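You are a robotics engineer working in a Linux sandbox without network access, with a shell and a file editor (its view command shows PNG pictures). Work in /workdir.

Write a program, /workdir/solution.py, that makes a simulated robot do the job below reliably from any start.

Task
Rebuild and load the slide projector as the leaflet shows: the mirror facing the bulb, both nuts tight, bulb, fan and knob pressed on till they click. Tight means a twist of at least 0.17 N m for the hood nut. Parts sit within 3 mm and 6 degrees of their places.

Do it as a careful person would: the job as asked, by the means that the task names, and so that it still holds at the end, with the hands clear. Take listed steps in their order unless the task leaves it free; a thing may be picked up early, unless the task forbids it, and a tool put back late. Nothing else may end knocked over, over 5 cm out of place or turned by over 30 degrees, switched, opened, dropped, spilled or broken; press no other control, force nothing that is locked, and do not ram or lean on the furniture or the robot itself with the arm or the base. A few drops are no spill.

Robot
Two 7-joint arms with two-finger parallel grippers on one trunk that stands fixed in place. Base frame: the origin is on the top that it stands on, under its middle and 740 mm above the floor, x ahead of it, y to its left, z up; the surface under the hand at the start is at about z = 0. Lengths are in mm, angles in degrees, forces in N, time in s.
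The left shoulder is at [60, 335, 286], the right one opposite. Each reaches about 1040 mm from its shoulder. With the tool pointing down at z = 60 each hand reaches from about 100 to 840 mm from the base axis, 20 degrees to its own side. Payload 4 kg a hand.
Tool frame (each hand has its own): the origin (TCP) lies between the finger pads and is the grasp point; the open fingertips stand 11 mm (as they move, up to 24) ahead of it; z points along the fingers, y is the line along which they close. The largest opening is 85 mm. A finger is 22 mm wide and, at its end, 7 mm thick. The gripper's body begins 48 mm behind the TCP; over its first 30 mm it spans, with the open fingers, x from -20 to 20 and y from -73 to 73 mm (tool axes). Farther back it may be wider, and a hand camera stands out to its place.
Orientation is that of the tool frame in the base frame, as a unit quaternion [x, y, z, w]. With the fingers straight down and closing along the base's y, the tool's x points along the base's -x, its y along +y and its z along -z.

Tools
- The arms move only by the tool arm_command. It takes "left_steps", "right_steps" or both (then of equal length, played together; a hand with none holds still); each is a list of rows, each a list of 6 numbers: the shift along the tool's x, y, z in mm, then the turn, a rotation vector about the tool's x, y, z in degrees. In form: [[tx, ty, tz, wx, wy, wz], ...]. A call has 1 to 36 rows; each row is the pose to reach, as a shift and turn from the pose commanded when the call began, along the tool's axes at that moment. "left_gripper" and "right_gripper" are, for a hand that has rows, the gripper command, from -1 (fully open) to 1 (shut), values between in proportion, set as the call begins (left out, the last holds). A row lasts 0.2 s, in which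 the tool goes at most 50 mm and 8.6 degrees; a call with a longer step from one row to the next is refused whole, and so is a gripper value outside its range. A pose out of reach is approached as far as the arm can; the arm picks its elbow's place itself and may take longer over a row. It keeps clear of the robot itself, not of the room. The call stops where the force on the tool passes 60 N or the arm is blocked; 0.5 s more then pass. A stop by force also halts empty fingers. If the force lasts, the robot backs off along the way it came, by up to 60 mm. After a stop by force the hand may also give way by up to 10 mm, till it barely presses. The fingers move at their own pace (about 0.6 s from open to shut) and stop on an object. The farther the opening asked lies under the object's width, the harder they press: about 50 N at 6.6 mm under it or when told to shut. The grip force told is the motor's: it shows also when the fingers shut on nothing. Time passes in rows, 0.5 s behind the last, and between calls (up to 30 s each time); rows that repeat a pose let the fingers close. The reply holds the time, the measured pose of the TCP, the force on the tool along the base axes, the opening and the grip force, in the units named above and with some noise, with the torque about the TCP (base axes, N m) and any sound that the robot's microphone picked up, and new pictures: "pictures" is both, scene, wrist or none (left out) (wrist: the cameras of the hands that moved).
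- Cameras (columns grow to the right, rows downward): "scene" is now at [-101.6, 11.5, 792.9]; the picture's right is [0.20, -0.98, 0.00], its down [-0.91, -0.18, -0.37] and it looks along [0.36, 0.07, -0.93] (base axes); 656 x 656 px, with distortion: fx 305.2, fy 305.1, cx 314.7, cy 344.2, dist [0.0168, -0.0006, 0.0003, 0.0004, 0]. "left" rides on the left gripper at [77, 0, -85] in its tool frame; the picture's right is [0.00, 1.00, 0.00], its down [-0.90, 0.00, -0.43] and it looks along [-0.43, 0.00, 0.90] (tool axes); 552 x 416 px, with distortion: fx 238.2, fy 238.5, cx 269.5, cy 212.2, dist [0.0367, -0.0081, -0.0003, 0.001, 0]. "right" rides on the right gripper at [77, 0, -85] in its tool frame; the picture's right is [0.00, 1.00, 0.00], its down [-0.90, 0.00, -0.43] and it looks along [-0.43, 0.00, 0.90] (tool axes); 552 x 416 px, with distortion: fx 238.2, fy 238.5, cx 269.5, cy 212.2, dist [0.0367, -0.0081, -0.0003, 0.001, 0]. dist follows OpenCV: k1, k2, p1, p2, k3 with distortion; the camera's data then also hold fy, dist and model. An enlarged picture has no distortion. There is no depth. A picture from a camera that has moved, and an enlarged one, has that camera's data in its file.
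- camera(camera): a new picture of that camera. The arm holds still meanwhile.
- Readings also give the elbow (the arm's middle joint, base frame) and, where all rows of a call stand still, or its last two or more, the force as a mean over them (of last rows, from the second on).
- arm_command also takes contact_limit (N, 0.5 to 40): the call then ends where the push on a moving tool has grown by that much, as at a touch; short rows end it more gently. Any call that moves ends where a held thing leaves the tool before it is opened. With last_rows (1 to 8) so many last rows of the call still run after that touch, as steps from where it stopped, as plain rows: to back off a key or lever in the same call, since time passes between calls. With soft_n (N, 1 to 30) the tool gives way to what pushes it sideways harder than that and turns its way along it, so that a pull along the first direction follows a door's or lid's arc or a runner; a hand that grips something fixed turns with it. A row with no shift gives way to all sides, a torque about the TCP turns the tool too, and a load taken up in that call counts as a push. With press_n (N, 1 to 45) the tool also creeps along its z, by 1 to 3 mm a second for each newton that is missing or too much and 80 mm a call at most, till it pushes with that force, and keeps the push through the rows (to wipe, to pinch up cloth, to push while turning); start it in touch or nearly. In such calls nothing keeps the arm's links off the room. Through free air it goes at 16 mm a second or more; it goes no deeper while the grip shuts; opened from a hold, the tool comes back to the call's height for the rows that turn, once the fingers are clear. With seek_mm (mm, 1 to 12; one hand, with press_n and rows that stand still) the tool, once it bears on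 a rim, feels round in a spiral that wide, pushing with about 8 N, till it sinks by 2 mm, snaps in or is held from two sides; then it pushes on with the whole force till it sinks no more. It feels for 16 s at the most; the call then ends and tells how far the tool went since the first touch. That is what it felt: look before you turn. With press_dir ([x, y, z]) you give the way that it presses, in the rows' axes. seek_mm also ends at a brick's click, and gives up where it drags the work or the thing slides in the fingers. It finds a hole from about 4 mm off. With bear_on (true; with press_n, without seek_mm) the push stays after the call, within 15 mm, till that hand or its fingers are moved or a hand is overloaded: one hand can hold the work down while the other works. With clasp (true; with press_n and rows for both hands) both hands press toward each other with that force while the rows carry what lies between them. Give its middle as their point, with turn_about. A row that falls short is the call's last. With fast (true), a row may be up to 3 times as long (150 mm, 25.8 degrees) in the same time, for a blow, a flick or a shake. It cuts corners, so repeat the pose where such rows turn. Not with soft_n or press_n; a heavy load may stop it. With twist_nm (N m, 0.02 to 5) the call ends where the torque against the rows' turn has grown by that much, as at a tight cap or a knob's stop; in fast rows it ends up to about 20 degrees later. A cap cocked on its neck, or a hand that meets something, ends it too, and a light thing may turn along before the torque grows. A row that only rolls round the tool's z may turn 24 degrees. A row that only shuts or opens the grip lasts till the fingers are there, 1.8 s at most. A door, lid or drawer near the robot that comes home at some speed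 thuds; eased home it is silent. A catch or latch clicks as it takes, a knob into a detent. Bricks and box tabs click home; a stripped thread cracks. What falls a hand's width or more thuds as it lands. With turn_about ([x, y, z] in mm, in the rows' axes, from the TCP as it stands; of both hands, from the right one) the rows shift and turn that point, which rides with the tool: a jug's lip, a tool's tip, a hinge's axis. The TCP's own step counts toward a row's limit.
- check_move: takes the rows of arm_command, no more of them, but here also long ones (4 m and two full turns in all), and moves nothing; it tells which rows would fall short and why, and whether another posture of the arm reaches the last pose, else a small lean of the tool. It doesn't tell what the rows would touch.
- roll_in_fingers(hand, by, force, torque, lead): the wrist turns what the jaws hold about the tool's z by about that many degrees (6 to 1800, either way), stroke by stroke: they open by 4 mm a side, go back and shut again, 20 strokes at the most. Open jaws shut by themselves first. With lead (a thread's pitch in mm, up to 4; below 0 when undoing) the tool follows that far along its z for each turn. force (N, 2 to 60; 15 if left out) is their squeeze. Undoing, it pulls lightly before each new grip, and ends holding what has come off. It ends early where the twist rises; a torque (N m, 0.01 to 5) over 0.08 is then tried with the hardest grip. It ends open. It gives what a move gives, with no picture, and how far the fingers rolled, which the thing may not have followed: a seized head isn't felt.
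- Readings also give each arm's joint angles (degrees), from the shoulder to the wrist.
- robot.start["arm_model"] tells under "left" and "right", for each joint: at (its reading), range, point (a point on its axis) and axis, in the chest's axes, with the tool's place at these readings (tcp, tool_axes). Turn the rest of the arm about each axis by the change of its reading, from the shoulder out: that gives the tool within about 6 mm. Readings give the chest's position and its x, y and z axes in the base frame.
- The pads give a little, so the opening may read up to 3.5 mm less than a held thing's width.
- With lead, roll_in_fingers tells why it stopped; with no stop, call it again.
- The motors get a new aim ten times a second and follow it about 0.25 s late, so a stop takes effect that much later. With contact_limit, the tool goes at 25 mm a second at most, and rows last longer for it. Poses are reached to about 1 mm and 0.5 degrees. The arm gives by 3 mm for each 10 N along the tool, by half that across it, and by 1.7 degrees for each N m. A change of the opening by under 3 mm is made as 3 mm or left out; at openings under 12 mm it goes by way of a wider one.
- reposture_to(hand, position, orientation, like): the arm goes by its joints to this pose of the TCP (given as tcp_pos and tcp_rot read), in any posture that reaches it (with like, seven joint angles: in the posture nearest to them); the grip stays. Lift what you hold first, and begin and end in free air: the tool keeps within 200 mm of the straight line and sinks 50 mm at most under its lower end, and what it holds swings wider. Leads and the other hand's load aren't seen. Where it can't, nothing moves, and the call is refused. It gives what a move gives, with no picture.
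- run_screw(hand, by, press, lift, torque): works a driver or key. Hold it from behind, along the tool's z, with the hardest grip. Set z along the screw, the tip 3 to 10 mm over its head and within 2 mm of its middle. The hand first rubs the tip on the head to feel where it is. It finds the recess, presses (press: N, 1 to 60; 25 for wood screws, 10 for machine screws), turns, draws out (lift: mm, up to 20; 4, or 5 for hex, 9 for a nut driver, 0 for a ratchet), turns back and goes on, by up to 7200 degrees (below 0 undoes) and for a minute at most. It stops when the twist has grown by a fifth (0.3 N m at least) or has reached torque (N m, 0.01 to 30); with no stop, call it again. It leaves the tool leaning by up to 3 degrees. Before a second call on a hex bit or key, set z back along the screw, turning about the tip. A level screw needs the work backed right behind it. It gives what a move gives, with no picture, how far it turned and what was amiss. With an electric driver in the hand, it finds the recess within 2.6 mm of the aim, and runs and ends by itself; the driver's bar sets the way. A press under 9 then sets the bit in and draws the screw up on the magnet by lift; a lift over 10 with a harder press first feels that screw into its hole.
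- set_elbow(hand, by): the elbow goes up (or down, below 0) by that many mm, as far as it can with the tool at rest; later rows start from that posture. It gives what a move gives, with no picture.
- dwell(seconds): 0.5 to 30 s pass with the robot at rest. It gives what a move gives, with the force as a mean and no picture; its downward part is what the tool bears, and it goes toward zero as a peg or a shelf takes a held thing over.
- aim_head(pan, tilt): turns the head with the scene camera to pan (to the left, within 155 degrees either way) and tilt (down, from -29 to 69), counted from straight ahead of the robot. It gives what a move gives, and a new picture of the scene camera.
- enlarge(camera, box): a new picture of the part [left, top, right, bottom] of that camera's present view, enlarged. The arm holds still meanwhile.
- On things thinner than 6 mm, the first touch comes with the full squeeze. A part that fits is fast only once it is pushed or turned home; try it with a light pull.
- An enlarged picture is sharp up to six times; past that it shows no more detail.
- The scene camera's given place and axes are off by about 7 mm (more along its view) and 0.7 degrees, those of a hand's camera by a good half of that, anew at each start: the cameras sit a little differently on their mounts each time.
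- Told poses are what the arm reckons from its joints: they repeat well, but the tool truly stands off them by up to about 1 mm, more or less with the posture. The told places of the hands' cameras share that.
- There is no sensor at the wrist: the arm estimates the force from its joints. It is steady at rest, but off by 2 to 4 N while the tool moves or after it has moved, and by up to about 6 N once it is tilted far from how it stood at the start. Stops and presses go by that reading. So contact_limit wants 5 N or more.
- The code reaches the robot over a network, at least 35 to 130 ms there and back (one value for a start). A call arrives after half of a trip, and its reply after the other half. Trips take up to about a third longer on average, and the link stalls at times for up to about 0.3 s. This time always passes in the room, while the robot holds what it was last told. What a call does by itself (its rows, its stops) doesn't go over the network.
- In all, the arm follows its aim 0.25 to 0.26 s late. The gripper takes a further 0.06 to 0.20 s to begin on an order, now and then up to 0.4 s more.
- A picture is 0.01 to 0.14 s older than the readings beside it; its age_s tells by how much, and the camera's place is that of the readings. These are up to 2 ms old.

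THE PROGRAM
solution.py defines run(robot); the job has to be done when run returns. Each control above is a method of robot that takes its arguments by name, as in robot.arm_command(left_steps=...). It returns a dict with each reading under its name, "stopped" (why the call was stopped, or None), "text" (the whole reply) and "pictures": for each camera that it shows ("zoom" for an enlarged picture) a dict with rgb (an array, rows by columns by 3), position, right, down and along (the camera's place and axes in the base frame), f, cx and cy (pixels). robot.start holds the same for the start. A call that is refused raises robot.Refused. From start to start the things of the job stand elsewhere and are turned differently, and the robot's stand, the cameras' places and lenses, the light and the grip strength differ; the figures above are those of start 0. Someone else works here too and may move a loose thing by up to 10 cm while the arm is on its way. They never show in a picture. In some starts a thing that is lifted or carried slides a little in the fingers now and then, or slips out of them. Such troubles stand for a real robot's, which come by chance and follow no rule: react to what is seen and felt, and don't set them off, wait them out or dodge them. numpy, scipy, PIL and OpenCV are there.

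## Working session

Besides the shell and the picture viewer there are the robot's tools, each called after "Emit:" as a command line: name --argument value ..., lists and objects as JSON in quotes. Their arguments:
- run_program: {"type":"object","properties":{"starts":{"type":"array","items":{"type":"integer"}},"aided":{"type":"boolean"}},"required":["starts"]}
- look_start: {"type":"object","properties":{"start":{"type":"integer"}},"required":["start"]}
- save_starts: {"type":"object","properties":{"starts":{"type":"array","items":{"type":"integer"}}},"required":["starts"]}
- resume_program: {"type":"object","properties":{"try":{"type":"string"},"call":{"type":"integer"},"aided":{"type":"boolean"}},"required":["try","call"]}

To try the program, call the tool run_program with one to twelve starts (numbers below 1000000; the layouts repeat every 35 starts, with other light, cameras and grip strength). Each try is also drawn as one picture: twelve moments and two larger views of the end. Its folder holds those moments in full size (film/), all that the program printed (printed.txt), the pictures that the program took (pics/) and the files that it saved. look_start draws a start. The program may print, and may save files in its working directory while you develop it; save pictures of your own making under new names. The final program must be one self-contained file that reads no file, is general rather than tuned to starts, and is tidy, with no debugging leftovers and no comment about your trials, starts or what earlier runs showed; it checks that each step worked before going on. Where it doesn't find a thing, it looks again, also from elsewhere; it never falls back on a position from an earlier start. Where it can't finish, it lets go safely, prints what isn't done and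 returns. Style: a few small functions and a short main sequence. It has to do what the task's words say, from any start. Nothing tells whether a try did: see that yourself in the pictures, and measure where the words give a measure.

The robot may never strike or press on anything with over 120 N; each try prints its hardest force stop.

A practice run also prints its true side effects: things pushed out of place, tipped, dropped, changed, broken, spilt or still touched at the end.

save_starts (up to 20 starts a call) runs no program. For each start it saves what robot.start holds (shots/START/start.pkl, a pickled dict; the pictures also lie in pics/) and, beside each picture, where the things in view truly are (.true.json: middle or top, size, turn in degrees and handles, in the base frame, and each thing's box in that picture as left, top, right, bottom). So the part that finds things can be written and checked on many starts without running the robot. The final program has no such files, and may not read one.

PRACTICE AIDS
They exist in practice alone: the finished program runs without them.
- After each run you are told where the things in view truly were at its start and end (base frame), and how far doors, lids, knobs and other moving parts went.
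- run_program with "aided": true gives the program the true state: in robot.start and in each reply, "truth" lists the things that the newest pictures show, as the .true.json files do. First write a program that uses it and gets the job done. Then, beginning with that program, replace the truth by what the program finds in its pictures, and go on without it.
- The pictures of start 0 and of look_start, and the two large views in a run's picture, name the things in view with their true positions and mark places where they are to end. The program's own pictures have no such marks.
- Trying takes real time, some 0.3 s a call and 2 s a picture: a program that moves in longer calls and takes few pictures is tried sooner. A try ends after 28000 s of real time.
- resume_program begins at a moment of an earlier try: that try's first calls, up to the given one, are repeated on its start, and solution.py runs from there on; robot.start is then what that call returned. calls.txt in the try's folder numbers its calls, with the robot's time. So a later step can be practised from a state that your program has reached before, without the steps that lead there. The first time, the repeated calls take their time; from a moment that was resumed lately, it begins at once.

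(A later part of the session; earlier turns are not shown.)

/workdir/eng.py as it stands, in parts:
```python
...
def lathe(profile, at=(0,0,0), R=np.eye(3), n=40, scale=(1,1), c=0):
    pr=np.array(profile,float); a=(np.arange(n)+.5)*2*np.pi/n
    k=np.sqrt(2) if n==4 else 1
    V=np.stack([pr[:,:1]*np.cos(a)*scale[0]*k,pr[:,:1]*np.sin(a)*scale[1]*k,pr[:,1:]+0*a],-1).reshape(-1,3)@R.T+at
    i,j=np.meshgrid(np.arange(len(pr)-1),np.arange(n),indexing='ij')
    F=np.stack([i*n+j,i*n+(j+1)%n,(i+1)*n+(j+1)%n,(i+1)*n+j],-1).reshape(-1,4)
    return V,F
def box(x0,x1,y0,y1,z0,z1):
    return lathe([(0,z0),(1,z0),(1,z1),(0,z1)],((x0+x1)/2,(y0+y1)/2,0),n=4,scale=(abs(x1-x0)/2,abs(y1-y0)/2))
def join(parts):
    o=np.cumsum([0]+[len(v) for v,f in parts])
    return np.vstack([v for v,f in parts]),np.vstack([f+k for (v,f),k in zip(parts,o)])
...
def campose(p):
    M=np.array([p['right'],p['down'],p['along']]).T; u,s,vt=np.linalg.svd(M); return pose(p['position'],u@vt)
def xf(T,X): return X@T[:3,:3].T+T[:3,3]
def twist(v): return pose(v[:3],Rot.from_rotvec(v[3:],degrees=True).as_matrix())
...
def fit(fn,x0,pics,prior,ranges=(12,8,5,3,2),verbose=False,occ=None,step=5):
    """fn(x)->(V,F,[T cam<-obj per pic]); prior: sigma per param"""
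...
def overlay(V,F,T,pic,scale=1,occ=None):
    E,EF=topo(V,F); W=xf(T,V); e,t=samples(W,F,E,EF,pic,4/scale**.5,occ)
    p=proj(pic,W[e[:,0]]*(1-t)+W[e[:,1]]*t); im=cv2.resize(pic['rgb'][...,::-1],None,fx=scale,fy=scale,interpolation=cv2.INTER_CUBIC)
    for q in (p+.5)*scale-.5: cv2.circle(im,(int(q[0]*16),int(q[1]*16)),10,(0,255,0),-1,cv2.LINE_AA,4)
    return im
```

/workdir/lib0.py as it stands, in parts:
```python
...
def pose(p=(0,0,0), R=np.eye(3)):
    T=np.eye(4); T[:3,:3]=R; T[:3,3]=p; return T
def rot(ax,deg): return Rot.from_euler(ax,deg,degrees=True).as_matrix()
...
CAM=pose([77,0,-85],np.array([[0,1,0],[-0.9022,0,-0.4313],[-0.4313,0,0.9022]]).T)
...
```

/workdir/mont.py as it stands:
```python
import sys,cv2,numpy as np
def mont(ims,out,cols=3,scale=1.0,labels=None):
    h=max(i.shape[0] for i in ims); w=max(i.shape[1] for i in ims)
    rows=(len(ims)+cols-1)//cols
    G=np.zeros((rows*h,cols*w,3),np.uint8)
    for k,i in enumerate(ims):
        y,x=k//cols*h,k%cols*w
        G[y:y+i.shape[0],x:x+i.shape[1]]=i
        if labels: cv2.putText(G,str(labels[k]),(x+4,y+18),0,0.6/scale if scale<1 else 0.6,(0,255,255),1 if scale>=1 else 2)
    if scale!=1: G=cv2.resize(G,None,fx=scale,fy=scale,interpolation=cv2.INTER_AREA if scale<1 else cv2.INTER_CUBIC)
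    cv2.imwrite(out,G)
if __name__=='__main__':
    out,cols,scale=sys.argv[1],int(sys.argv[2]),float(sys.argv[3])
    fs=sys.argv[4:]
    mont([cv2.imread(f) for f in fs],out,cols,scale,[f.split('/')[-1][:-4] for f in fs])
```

```bash
cd /workdir; grep -i "refus" runs/006_start4/log.txt; python3 - <<'EOF'
import pickle,cv2,collections
from mont import mont
V=pickle.load(open('runs/006_start4/views.pkl','rb'))
print(collections.Counter(v[0] for v in V))
def g(n,k): return [v[4]['rgb'][...,::-1] for v in V if v[0]==n][:k]
mont(g('detail',4)+g('survey',1)+g('lens',4),'tmp/a.png',3,1)
mont(g('slides',3)+g('mag',3)+g('optics',6),'tmp/b.png',3,1)
mont(g('hood',6)+g('fan',3)+g('bulb',3),'tmp/c.png',3,1)
EOF
```

```text
refused it found no way there; nothing moved [106.  27.   0. 109.  39.  61.  49.]
Counter({'bodyL': 6, 'hood': 6, 'bulb': 6, 'body': 5, 'lens': 5, 'optics': 5, 'mag': 4, 'detail': 3, 'slides': 2, 'fan': 2, 'survey': 1})
```

View /workdir/tmp/a.png

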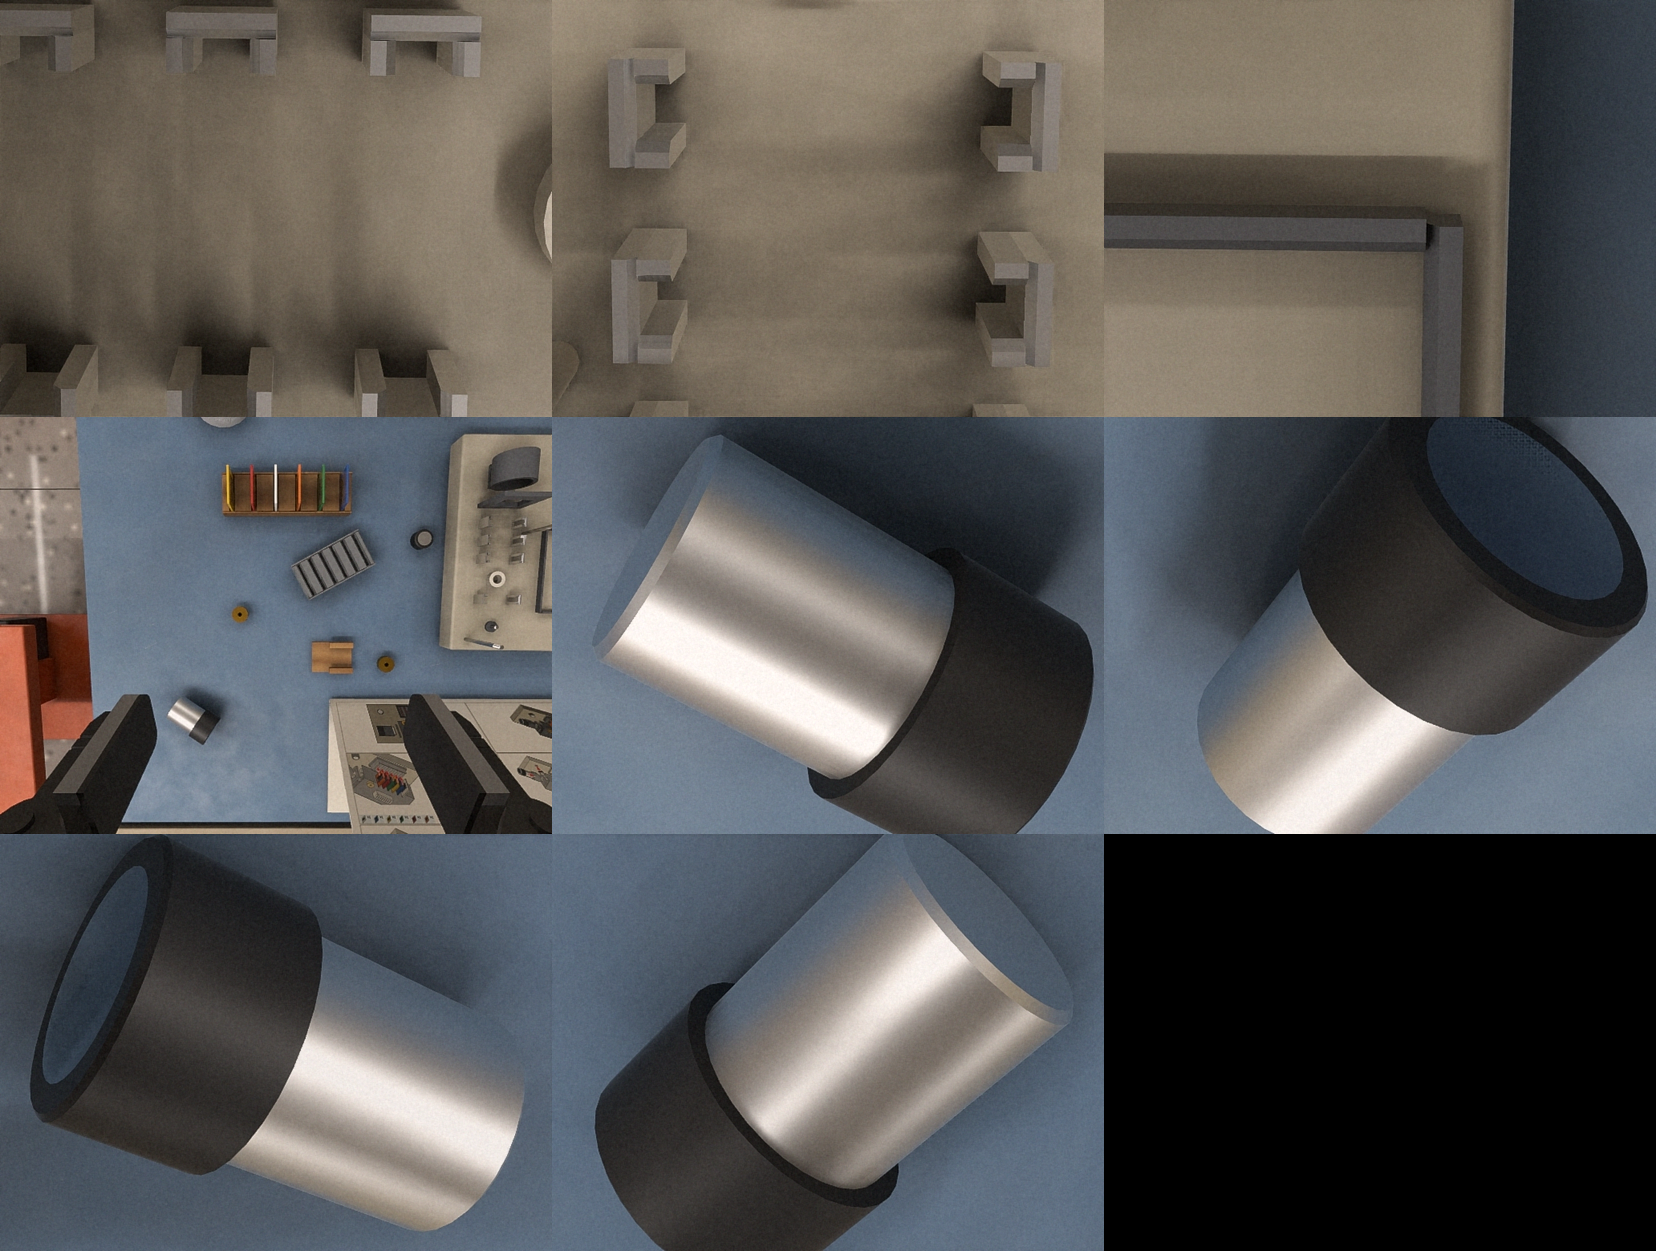

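View /workdir/tmp/b.png

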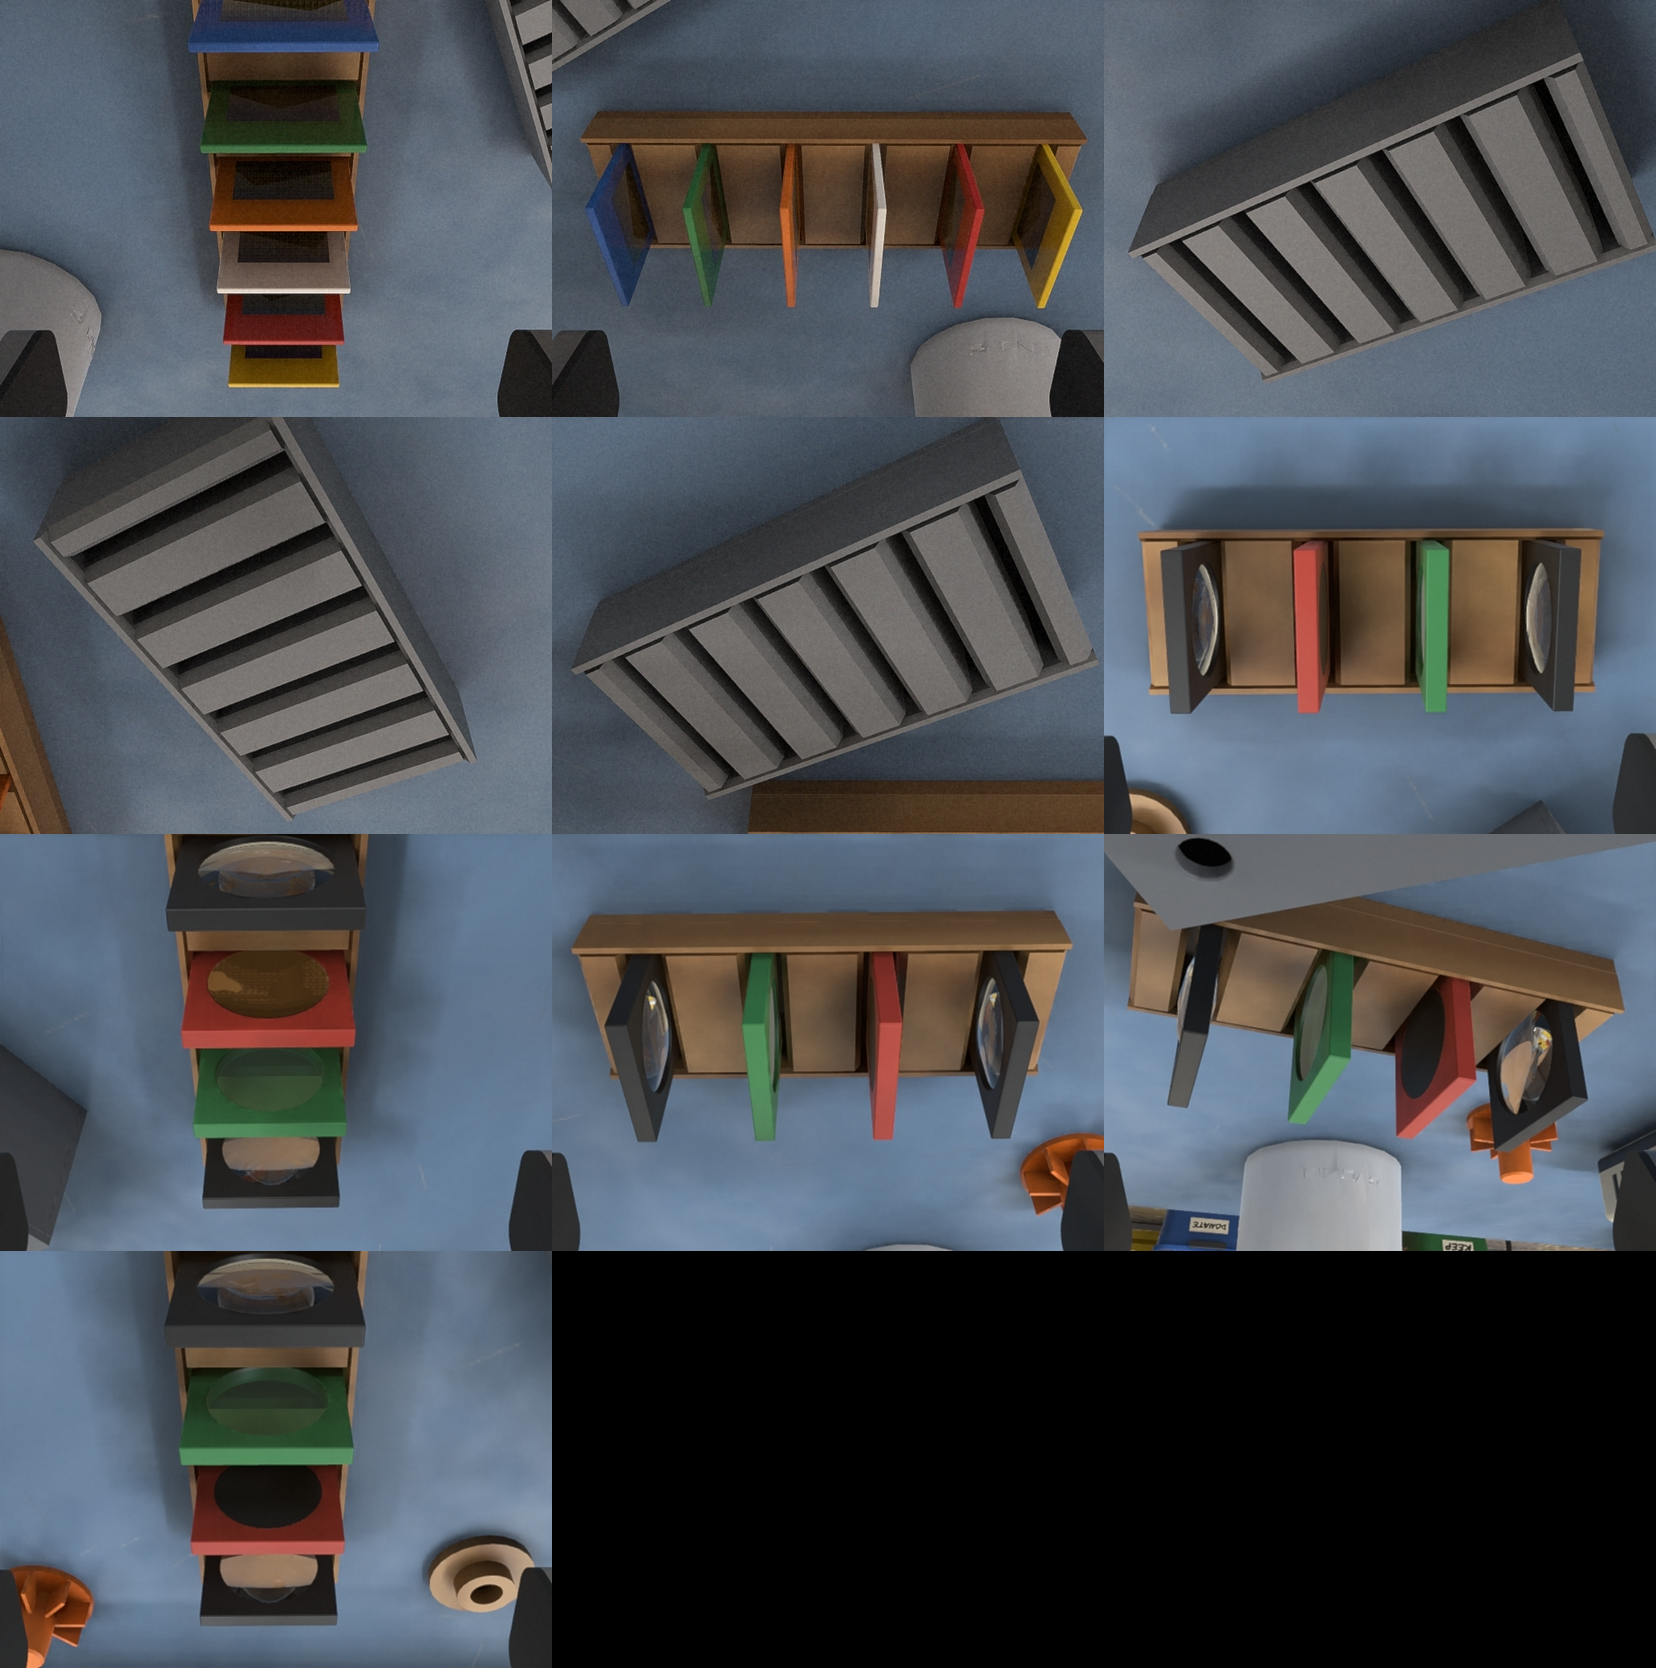

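View /workdir/tmp/c.png

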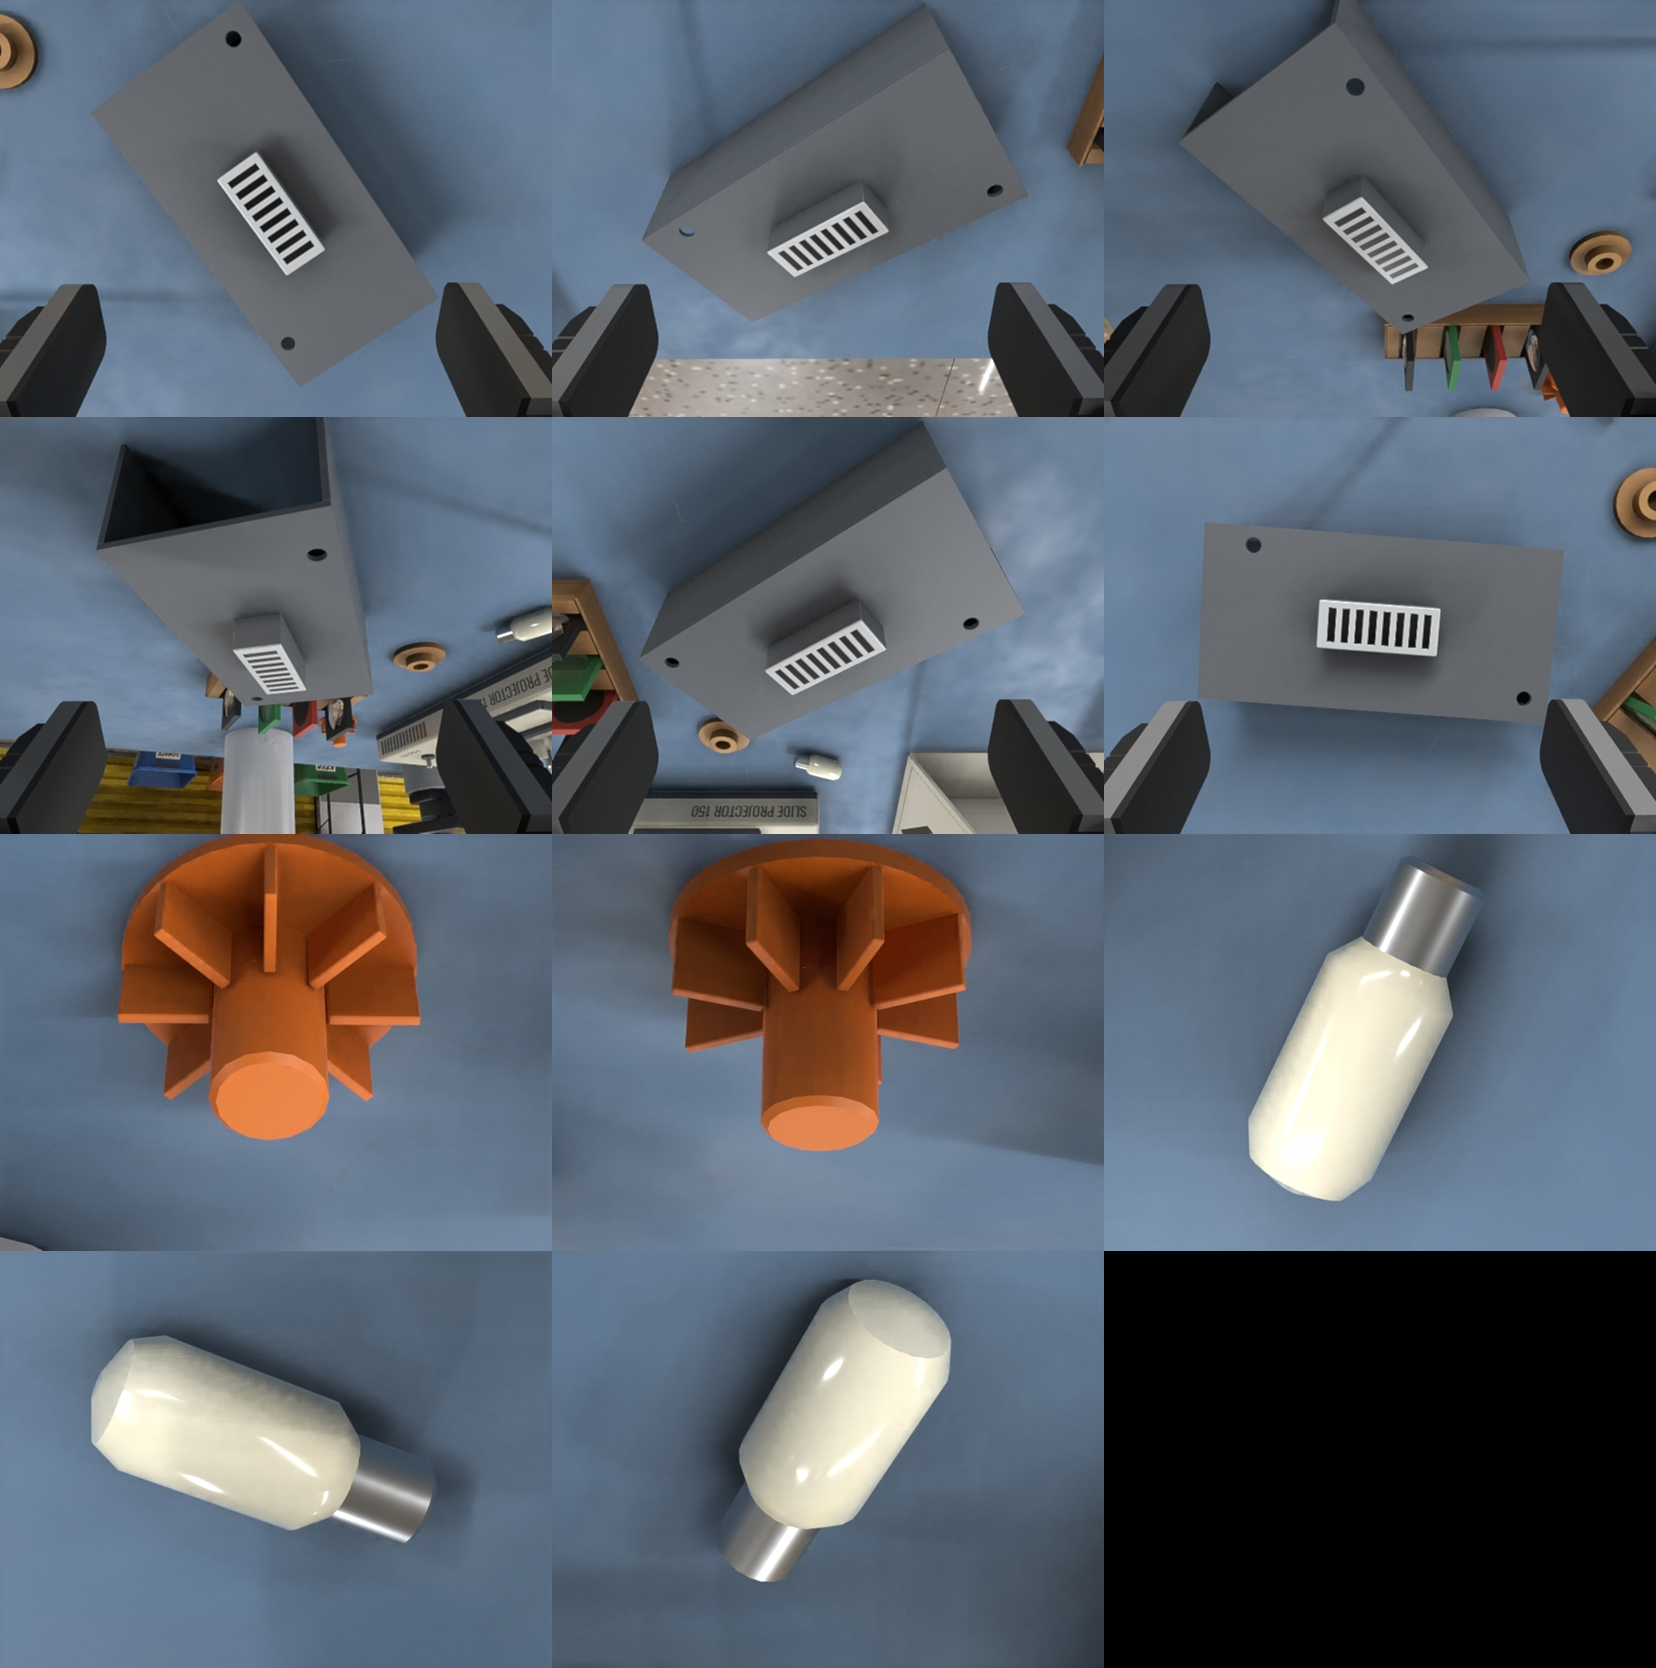

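```bash
cd /workdir; cat >> eng.py <<'EOF'
def loft(rects):
    r=np.array(rects,float); V=np.stack([r[:,[1,0,0,1]],r[:,[3,3,2,2]],r[:,[4]*4]],-1)
    V=np.concatenate([V[:1]*0+V[0].mean(0),V,V[:1]*0+V[-1].mean(0)]); n=4
    i,j=np.meshgrid(np.arange(len(V)-1),np.arange(n),indexing='ij')
    return V.reshape(-1,3),np.stack([i*n+j,i*n+(j+1)%n,(i+1)*n+(j+1)%n,(i+1)*n+j],-1).reshape(-1,4)
def wall(x0,x1,y0,y1,z0,z1,ch=(0,0,0,0),h=1):
    a=np.array([x0,x1,y0,y1]); return loft([[*a,z0],[*a,z1-h],[*(a+np.array(ch)*[1,-1,1,-1]),z1]])
def moved(m,T): return xf(T,m[0]),m[1]
EOF
cat > fitbody.py <<'EOF'
import pickle,sys,os
from eng import *
from mont import mont
np.set_printoptions(suppress=True,precision=2,linewidth=200)
V=pickle.load(open('runs/005_start4/views.pkl','rb'))+[v for v in pickle.load(open('runs/006_start4/views.pkl','rb')) if v[0] in('body','bodyL','detail')]
pics=[v[4] for v in V]; C=[campose(p) for p in pics]
RX=rot('y',90)
P0={'top':40,'ay': 40, 'sx': -49.03, 'sz': 47.91, 'sro': 11.04, 'sri': 6.26, 'fx': -116.09, 'fz': 55.05, 'fdz': 42.5, 'fdr': 8., 'fr': 2.9, 'ftr': 1.96, 's1x': -135.19, 's1y': 73.9, 's2x': 15.25, 's2y': 2.7, 'stz': 115.07, 'sr': 2.78, 'str': 1.99, 'kx': 99.46, 'ky': -55.4, 'kdz': 42.5, 'kdr': 8., 'kz': 54, 'kr': 2.95, 'gx0': 49.35, 'gx1': 55.32, 'gw': 29.81, 'gz': 93.7, 'gww': 18.27, 'gz0': 50.49, 'gz1': 79.0, 'tx0': 73.19, 'tx1': 109.36, 'tz': 64.74, 'tro': 25.25, 'tri': 20.53, 'mx':-34.5,'my':-56.1,'mL':59,'mW':33,'mz': 48.05, 'mw': 4.04,'mc':1.3,'pz': 59.92, 'pw': 26.61, 'pd': 7.11, 'pt': 3.1,'pc':1.2,'ph':1.2,'p0': -77.05, 'p1': -21.0, 'p2': 3.11, 'p3': 27.16, 'w': 6.45}
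K=list(P0)
def body(p):
    g=type('g',(),p); t=g.top
    s=[lathe([(g.sro,t),(g.sro,g.sz),(g.sri,g.sz),(g.sri,t)],(g.sx,g.ay,0)),
       lathe([(g.fdr,t),(g.fdr,g.fdz),(g.fr,g.fdz),(g.fr,g.fz-1),(g.ftr,g.fz),(0,g.fz)],(g.fx,g.ay,0)),
       lathe([(g.kdr,t),(g.kdr,g.kdz),(g.kr,g.kdz),(g.kr,g.kz-1),(g.ftr,g.kz),(0,g.kz)],(g.kx,g.ky,0)),
       box(g.gx0,g.gx1,g.ay-g.gw,g.ay-g.gww,t,g.gz),box(g.gx0,g.gx1,g.ay+g.gww,g.ay+g.gw,t,g.gz),box(g.gx0,g.gx1,g.ay-g.gww,g.ay+g.gww,g.gz1,g.gz),box(g.gx0,g.gx1,g.ay-g.gww,g.ay+g.gww,t,g.gz0),
       lathe([(g.tri,g.tx0),(g.tro,g.tx0),(g.tro,g.tx1),(g.tri,g.tx1),(g.tri,g.tx0+.01)],(0,g.ay,g.tz),RX)]
    for a in (0,180):
        T=pose((g.mx,g.my,0),rot('z',a))
        s+=[moved(wall(-g.mL,g.mL,g.mW-g.mw,g.mW,t,g.mz,(0,0,g.mc,0),g.mc),T),moved(wall(g.mL-g.mw,g.mL,g.mw-g.mW,g.mW-g.mw,t,g.mz,(g.mc,0,0,0),g.mc),T)]
        for x in (g.p0,g.p1,g.p2,g.p3):
            T=pose((x,g.ay,0),rot('z',a)); w=g.w
            s+=[moved(m,T) for m in (wall(-w,w,g.pw-g.pt,g.pw,t,g.pz,(0,0,g.pc,0),g.ph),wall(w-g.pt,w,g.pw-g.pd,g.pw-g.pt,t,g.pz,(g.pc,0,0,0),g.ph),wall(-w,g.pt-w,g.pw-g.pd,g.pw-g.pt,t,g.pz,(0,g.pc,0,0),g.ph))]
    for x,y in ((g.s1x,g.s1y),(g.s2x,g.s2y)): s.append(lathe([(g.sr,t),(g.sr,g.stz-1),(g.str,g.stz),(0,g.stz)],(x,y,0)))
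    return join(s)
def fs(s): return np.diag([1+s/100,1+s/100,1,1])
if __name__=='__main__':
  # per-hand calibration with the model fixed, f scale free
  Vv,F=body(P0); HE={}
  for h,z in (('right',12),('left',0)):
    I=[i for i,v in enumerate(V) if v[1]==h and v[0].startswith('body')]
    def fn(x): return Vv,F,[fs(x[10])@np.linalg.inv(C[i]@twist(x[:6]))@pose(x[6:9],rot('z',x[9])) for i in I]
    x,sd=fit(fn,[0,0,z,0,0,0,285,98,0,179,0],[pics[i] for i in I],[5,5,10,.5,.5,.5,2,2,2,1,2],ranges=(14,12,10,8,6,5,4,3,2,2),step=4)
    print(h,x,sd); HE[h]=x
  # joint, with small per-view corrections
  n=len(V)
  def fn(x):
    Vv,F=body(dict(zip(K,x[:len(K)]))); d=x[len(K):].reshape(-1,6)
    return Vv,F,[fs(HE[v[1]][10])@np.linalg.inv(c@twist(HE[v[1]][:6]))@pose(HE[v[1]][6:9],rot('z',HE[v[1]][9]))@twist(e) for c,v,e in zip(C,V,d)]
  x,sd=fit(fn,np.r_[[P0[k] for k in K],np.zeros(6*n)],pics,[.01,.01]+[2]*(len(K)-2)+[.1,.1,.1,.02,.02,.02]*n,ranges=(6,5,4,3,2,2),verbose=True,step=8)
  print({k:round(float(v),2) for k,v in zip(K,x)}); print(x[len(K):].reshape(-1,6).std(0))
  pickle.dump((dict(zip(K,x)),HE),open('bodyP.pkl','wb'))
  Vv,F,Ts=fn(x)
  mont([overlay(Vv,F,Ts[i],pics[i],1) for i in (7,15,28,29,30,34)],'tmp/m.png',3)
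EOF
time python3 fitbody.py
```

```text
right [ -0.96  -2.36  13.89   0.04   0.03  -0.16 285.03  98.33  -0.72 179.29  -0.11] [0.04 0.05 0.14 0.01 0.01 0.04 0.01 0.01 0.05 0.04 0.06]
left [  0.93   2.19   3.1   -0.18   0.44   0.04 283.36  97.18  -0.49 179.24  -0.14] [0.07 0.08 0.23 0.02 0.02 0.11 0.02 0.02 0.14 0.11 0.09]
6 24788 inl 0.641 med 0.34
5 24123 inl 0.67 med 0.318
4 24115 inl 0.68 med 0.298
3 24085 inl 0.688 med 0.286
2 24074 inl 0.687 med 0.278
2 24156 inl 0.688 med 0.274
{'top': 40.02, 'ay': 40.0, 'sx': -48.88, 'sz': 48.14, 'sro': 11.03, 'sri': 6.25, 'fx': -115.97, 'fz': 55.22, 'fdz': 40.73, 'fdr': 8.19, 'fr': 2.31, 'ftr': 1.95, 's1x': -134.89, 's1y': 73.95, 's2x': 15.26, 's2y': 3.02, 'stz': 115.1, 'sr': 2.78, 'str': 1.92, 'kx': 99.4, 'ky': -55.18, 'kdz': 40.62, 'kdr': 8.27, 'kz': 53.74, 'kr': 2.66, 'gx0': 49.35, 'gx1': 55.28, 'gw': 29.9, 'gz': 93.86, 'gww': 18.06, 'gz0': 50.77, 'gz1': 79.18, 'tx0': 73.36, 'tx1': 109.51, 'tz': 64.87, 'tro': 25.2, 'tri': 20.47, 'mx': -34.55, 'my': -56.11, 'mL': 58.57, 'mW': 33.23, 'mz': 48.13, 'mw': 4.02, 'mc': 1.49, 'pz': 60.1, 'pw': 26.59, 'pd': 7.1, 'pt': 3.07, 'pc': 1.19, 'ph': 1.91, 'p0': -76.88, 'p1': -20.83, 'p2': 3.21, 'p3': 27.25, 'w': 6.44}
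[0.13 0.19 0.09 0.01 0.01 0.01]
real	0m18.721s
user	0m26.105s
sys	0m0.894s
```

View /workdir/tmp/m.png

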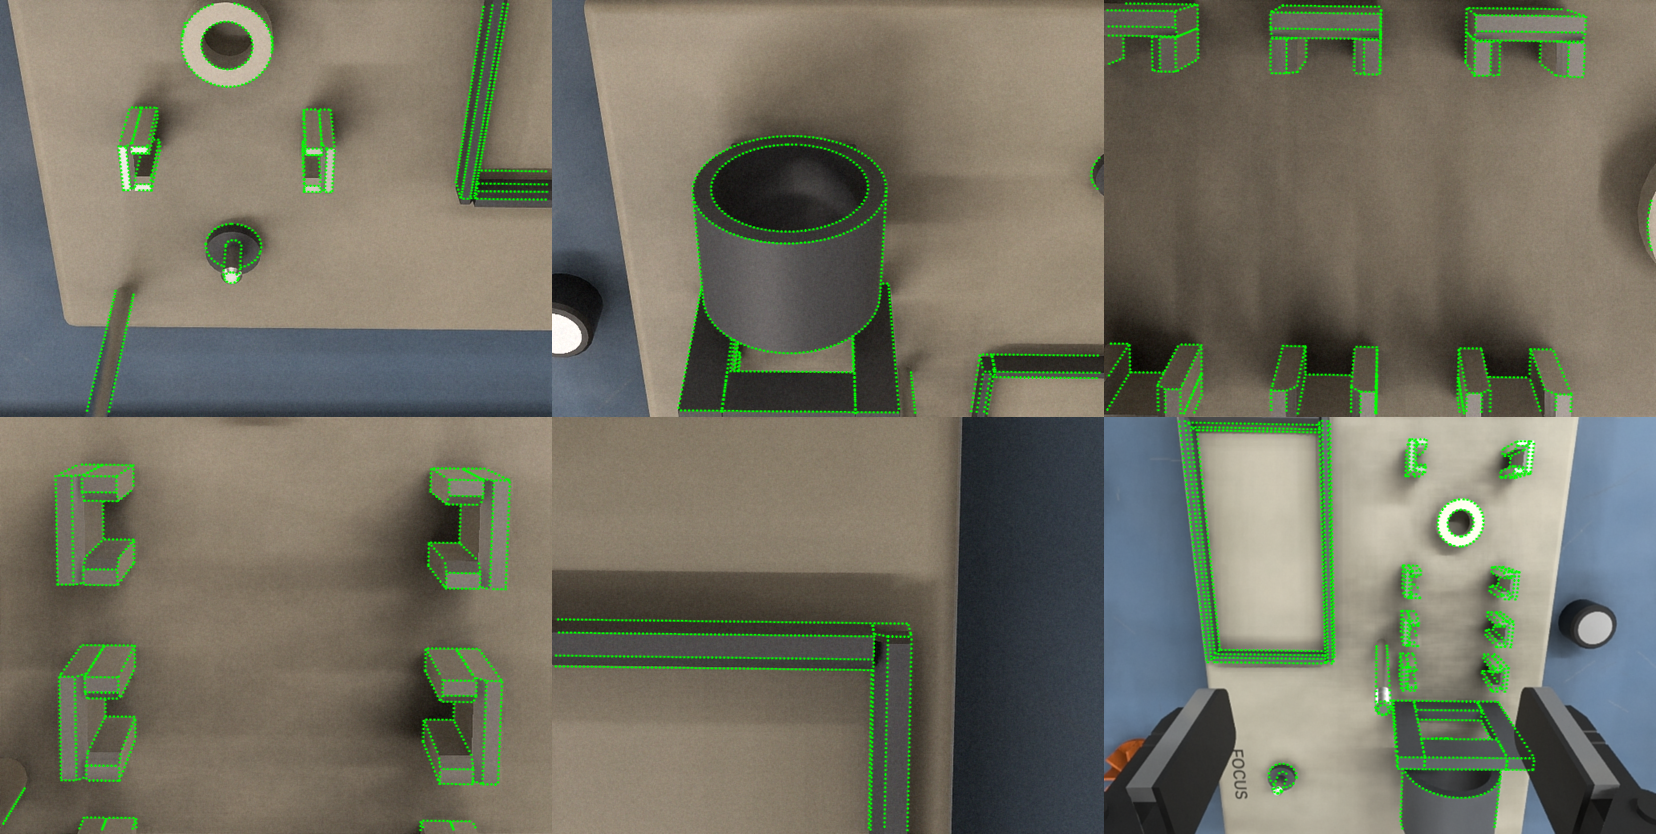

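```bash
cd /workdir; sed -i "s/'mx':-34.5,'my':-56.1,'mL':59,/'mx':-35.3,'my':-56.1,'mL':59.5,/; s/'fdz': 42.5/'fdz': 43.2/; s/'kdz': 42.5/'kdz': 43.2/; s/ranges=(6,5,4,3,2,2),verbose=True/ranges=(3,3,3,2,2),verbose=False/; s/'ph':1.2/'ph':1.9/" fitbody.py; python3 fitbody.py; python3 - <<'EOF'
import pickle
from eng import *
np.set_printoptions(suppress=True,precision=2,linewidth=200)
V=pickle.load(open('runs/006_start4/views.pkl','rb'))
for h in ('left','right'):
    D=np.array([np.r_[(campose(v[4])@np.linalg.inv(CAM))[:3,3]-v[2][:3,3],Rot.from_matrix((campose(v[4])@np.linalg.inv(CAM))[:3,:3]@v[2][:3,:3].T).as_rotvec(degrees=True),Rot.from_matrix(v[2][:3,:3].T@(campose(v[4])@np.linalg.inv(CAM))[:3,:3]).as_rotvec(degrees=True),v[2][:3,3]] for v in V if v[1]==h])
    print(h,D.mean(0),D.std(0)); print(D[::5])
EOF
```

```text
right [ -0.99  -2.4   13.93   0.04   0.03  -0.17 285.09  98.36  -0.79 179.27  -0.01] [0.04 0.05 0.14 0.01 0.01 0.05 0.01 0.01 0.05 0.05 0.06]
left [  0.9    2.25   2.95  -0.17   0.44  -0.16 283.43  97.2   -0.37 179.43  -0.03] [0.07 0.08 0.23 0.02 0.02 0.11 0.02 0.02 0.14 0.11 0.09]
{'top': 40.02, 'ay': 40.0, 'sx': -48.8, 'sz': 48.1, 'sro': 11.02, 'sri': 6.24, 'fx': -115.83, 'fz': 55.13, 'fdz': 44.22, 'fdr': 7.98, 'fr': 2.94, 'ftr': 1.93, 's1x': -134.77, 's1y': 73.91, 's2x': 15.32, 's2y': 3.05, 'stz': 115.01, 'sr': 2.77, 'str': 1.94, 'kx': 99.37, 'ky': -54.99, 'kdz': 43.99, 'kdr': 7.98, 'kz': 54.77, 'kr': 2.94, 'gx0': 49.36, 'gx1': 55.29, 'gw': 29.88, 'gz': 93.81, 'gww': 18.03, 'gz0': 50.73, 'gz1': 79.14, 'tx0': 73.37, 'tx1': 109.49, 'tz': 64.83, 'tro': 25.19, 'tri': 20.47, 'mx': -35.72, 'my': -56.05, 'mL': 59.8, 'mW': 33.22, 'mz': 48.08, 'mw': 4.04, 'mc': 1.51, 'pz': 60.05, 'pw': 26.57, 'pd': 7.09, 'pt': 3.08, 'pc': 1.2, 'ph': 2.05, 'p0': -76.78, 'p1':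 -20.77, 'p2': 3.25, 'p3': 27.28, 'w': 6.43}
[0.15 0.18 0.09 0.01 0.01 0.01]
left [ -0.66   0.33  -1.11   0.    -0.06  -0.09   0.01   0.09   0.08 366.1  288.62 150.06] [  0.27   0.17   0.18   0.07   0.07   0.05   0.05   0.05   0.05  98.34 136.73  61.65]
[[ -0.89  -0.09  -1.12   0.03   0.05  -0.11  -0.07   0.05   0.08 316.7   97.1  240.5 ]
 [ -0.3    0.29  -1.27  -0.09  -0.07   0.01   0.08   0.09   0.   284.8  104.3  145.5 ]
 [ -0.68   0.18  -0.87   0.08  -0.07  -0.1   -0.04   0.08   0.12 265.7  410.1  126.9 ]
 [ -0.94   0.1   -0.68   0.17  -0.01  -0.05  -0.     0.17   0.05 443.   521.6  184.9 ]
 [ -0.38   0.66  -1.06  -0.06   0.02  -0.08   0.01   0.06   0.08 436.   213.6   90.8 ]]
right [  -0.12    1.17   -0.19    0.01   -0.03   -0.09    0.      0.06    0.09  357.56 -125.51  157.75] [  0.18   0.23   0.16   0.06   0.06   0.05   0.04   0.04   0.05 111.6  197.29  94.27]
[[  -0.43    1.03   -0.13    0.01    0.08   -0.13   -0.07    0.08    0.11  315.1    97.3   389.8 ]
 [  -0.15    1.22   -0.13    0.06    0.01   -0.09   -0.02    0.06    0.09  289.6    39.2   140.3 ]
 [  -0.24    1.3    -0.21   -0.06    0.08   -0.06    0.07    0.08    0.04  283.5  -169.3    96.5 ]
 [  -0.24    1.22   -0.12    0.11   -0.07   -0.08   -0.05    0.11    0.09  542.6  -354.6   105.1 ]]
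```

```bash
cd /workdir
cat > fitparts.py <<'EOF'
import pickle,sys,os
from eng import *
from mont import mont
np.set_printoptions(suppress=True,precision=2,linewidth=200)
V=pickle.load(open('runs/006_start4/views.pkl','rb'))
if os.path.exists('views2.pkl'): V+=pickle.load(open('views2.pkl','rb'))
_,HE=pickle.load(open('bodyP.pkl','rb'))
RX=rot('y',90)
def hood(g):
    s=[box(g.x0,g.x1,-g.w,g.w,g.h-g.t,g.h),box(g.x0,g.x1,g.w-g.t,g.w,0,g.h-g.t),box(g.x0,g.x1,-g.w,g.t-g.w,0,g.h-g.t),box(g.x0,g.x0+g.t,g.t-g.w,g.w-g.t,0,g.h-g.t),box(g.v0,g.v1,g.vy-g.vw,g.vy+g.vw,g.h,g.vh)]
    for x,y in ((g.h1x,g.h1y),(g.h2x,g.h2y)): s.append(lathe([(g.hr,g.h-.01),(g.hr,g.h+.05),(0,g.h+.05)],(x,y,0)))
    s+=[box(g.b0+g.bp*i-g.bt,g.b0+g.bp*i+g.bt,g.vy-g.bw,g.vy+g.bw,g.vh-.01,g.vh+.1) for i in range(8)]
    return join(s)
def mag(g):
    s=[moved(wall(-g.L,g.L,g.W-g.t,g.W,0,g.h,(0,0,g.c,0),g.ch),pose(R=rot('z',a))) for a in (0,180)]
    y=g.W-g.t
    s+=[wall(g.p*(i-2.5)+g.s,g.p*(i-1.5)-g.s,-y,y,0,g.h2,(g.c,g.c,0,0),g.ch) for i in range(5)]
    s+=[moved(wall(g.p*2.5+g.s,g.L,-y,y,0,g.h2,(g.c,0,0,0),g.ch),pose(R=rot('z',a))) for a in (0,180)]
    return join(s)
def rack(n):
    def f(g):
        s=[box(g.p*(i-(n-1)/2)-g.t,g.p*(i-(n-1)/2)+g.t,-g.w,g.w,6,g.z) for i in range(n)]
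        s+=[moved(wall(-g.L,g.L,g.W-3,g.W,0,g.h,(0,0,1.5,0),2),pose(R=rot('z',a))) for a in (0,180)]+[box(-g.L,g.L,3-g.W,g.W-3,0,g.h-2)]
        return join(s)
    return f
def lens(g): return moved(lathe([(0,-35),(g.r-g.c,-35),(g.r,-35+g.c),(g.r,g.x),(g.R,g.x),(g.R,g.e-g.c2),(g.R-g.c2,g.e),(g.ri,g.e),(g.ri,g.e-.1),(0,g.e-.1)],R=RX),pose(R=rot('y',g.tilt)))
def fan(g):
    return join([lathe([(0,0),(g.R,0),(g.R,g.d),(g.r,g.d),(g.r,g.h-g.c),(g.r-g.c,g.h),(0,g.h)])]+[moved(box(g.r,g.bR,-g.bt,g.bt,g.d,g.bh),pose(R=rot('z',40*i))) for i in range(9)])
def bulb(g): return lathe([(0,-23),(g.r-.5,-23),(g.r,-22.5),(g.r,g.a),(g.R,g.b),(g.R,g.c),(g.rt,g.e),(0,g.e)],R=rot('x',90))
def nut(g): return lathe([(g.ri,0),(g.R,0),(g.R,g.h),(g.ri,g.h),(g.ri,0.01)])
def knob(g): return lathe([(0,0),(g.R,0),(g.R,g.h-g.ch),(g.R-g.c,g.h),(g.r,g.h),(g.r,g.h+.3),(0,g.h+.3)])
J={'hood':(hood,[443,449,0,35],dict(x0=-94.5,x1=94.5,w=47,h=62,t=3,v0=-30,v1=30,vy=0,vw=12,vh=80,h1x=-80,h1y=34,h2x=68,h2y=-37,hr=4,b0=-23,bp=6.6,bt=1.8,bw=8.5)),
 'mag':(mag,[310,-169,0,-62],dict(L=55,W=28.5,t=3,h=26,h2=26,c=1.5,ch=2.5,p=18,s=2)),
 'slides':(rack(6),[206,-237,0,-90],dict(p=32,t=1.5,w=25,z=56,L=90,W=28.5,h=20)),
 'optics':(rack(4),[265,370,0,-90],dict(p=36,t=3,w=23,z=52,L=68,W=26.5,h=20)),
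 'lens':(lens,[543,-381,23,57],dict(r=20,c=1.5,x=10,R=23.5,e=35,c2=1,ri=18,tilt=-5)),
 'fan':(fan,[164,263,0,0],dict(R=22,d=3,r=7.5,h=32,c=1,bR=21,bt=.7,bh=14)),
 'bulb':(bulb,[436,241,9,-116],dict(r=6,a=-12,R=9,b=-7,c=18,rt=6,e=23)),
 'nut':(nut,[0,0,0,0],dict(ri=3,R=12.3,h=14)),
 'knob':(knob,[0,0,0,0],dict(R=14,h=18,c=1,ch=1,r=10))}
def run(name,p0=None,show=3,rg=(14,12,10,8,6,5,4,3,2,2),**kw):
    f,pp,P=J[name]; P={**P,**kw}; K=list(P); vs=[v for v in V if v[0]==name]; pics=[v[4] for v in vs]; pp=np.array(p0 or pp,float); h=vs[0][1]
    off=HE[h][6:9]-[285,97,0]; pp[:3]+=off
    def fn(x):
        Vv,F=f(type('g',(),dict(zip(K,x[4:])))); d=x[4+len(K):].reshape(-1,3)
        return Vv,F,[np.linalg.inv(campose(p)@twist(HE[h][:6]))@pose(x[:3]+e,rot('z',x[3])) for p,e in zip(pics,d)]
    x=np.r_[pp,[P[k] for k in K],np.zeros(3*len(vs))]
    x,sd=fit(fn,x,pics,[2,2,1,1]+[.02]*len(K)+[.03]*3*len(vs),ranges=(20,16,12,10,8))
    x,sd=fit(fn,x,pics,[2,2,.3,1]+[1]*len(K)+[.1]*3*len(vs),ranges=rg)
    print(name,x[:4]-np.r_[off,0],{k:round(float(v),2) for k,v in zip(K,x[4:])})
    Vv,F,Ts=fn(x); return [overlay(Vv,F,T,p) for T,p in list(zip(Ts,pics))[:show]]
if __name__=='__main__':
    o=run('hood')+run('mag',show=2)+run('slides',show=2)[1:]+run('optics',show=1)+run('lens',show=2)+run('fan',show=1)+run('bulb',show=2)
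    mont(o,'tmp/m.png',3)
EOF
python3 fitparts.py
```

```text
hood [443.51 448.48  -0.08  35.48] {'x0': -94.46, 'x1': 95.03, 'w': 47.1, 'h': 62.15, 't': 0.01, 'v0': -29.7, 'v1': 30.24, 'vy': -0.03, 'vw': 11.95, 'vh': 80.06, 'h1x': -81.28, 'h1y': 33.88, 'h2x': 68.92, 'h2y': -37.21, 'hr': 3.84, 'b0': -23.78, 'bp': 6.75, 'bt': 1.75, 'bw': 8.38}
mag [ 310.05 -168.84    0.18  -61.44] {'L': 55.0, 'W': 28.57, 't': 2.99, 'h': 25.68, 'h2': 25.65, 'c': 1.11, 'ch': 1.66, 'p': 18.03, 's': 2.74}
slides [ 205.9  -237.02   -0.39  -89.77] {'p': 32.07, 't': 1.34, 'w': 24.88, 'z': 55.73, 'L': 93.7, 'W': 28.48, 'h': 20.07}
optics [265.84 370.16   0.13 -89.67] {'p': 36.13, 't': 2.93, 'w': 22.95, 'z': 51.81, 'L': 67.34, 'W': 26.52, 'h': 20.03}
lens [ 543.33 -381.79   22.91   57.48] {'r': 20.01, 'c': 1.51, 'x': 9.0, 'R': 23.45, 'e': 35.04, 'c2': 1.01, 'ri': 17.77, 'tilt': -4.69}
fan [165.23 262.79   0.23   0.26] {'R': 22.07, 'd': 2.97, 'r': 8.0, 'h': 32.0, 'c': 1.04, 'bR': 22.02, 'bt': 0.71, 'bh': 16.86}
bulb [ 435.65  241.65    8.92 -115.67] {'r': 7.49, 'a': -12.35, 'R': 9.04, 'b': -11.28, 'c': 16.95, 'rt': 5.01, 'e': 21.27}
```

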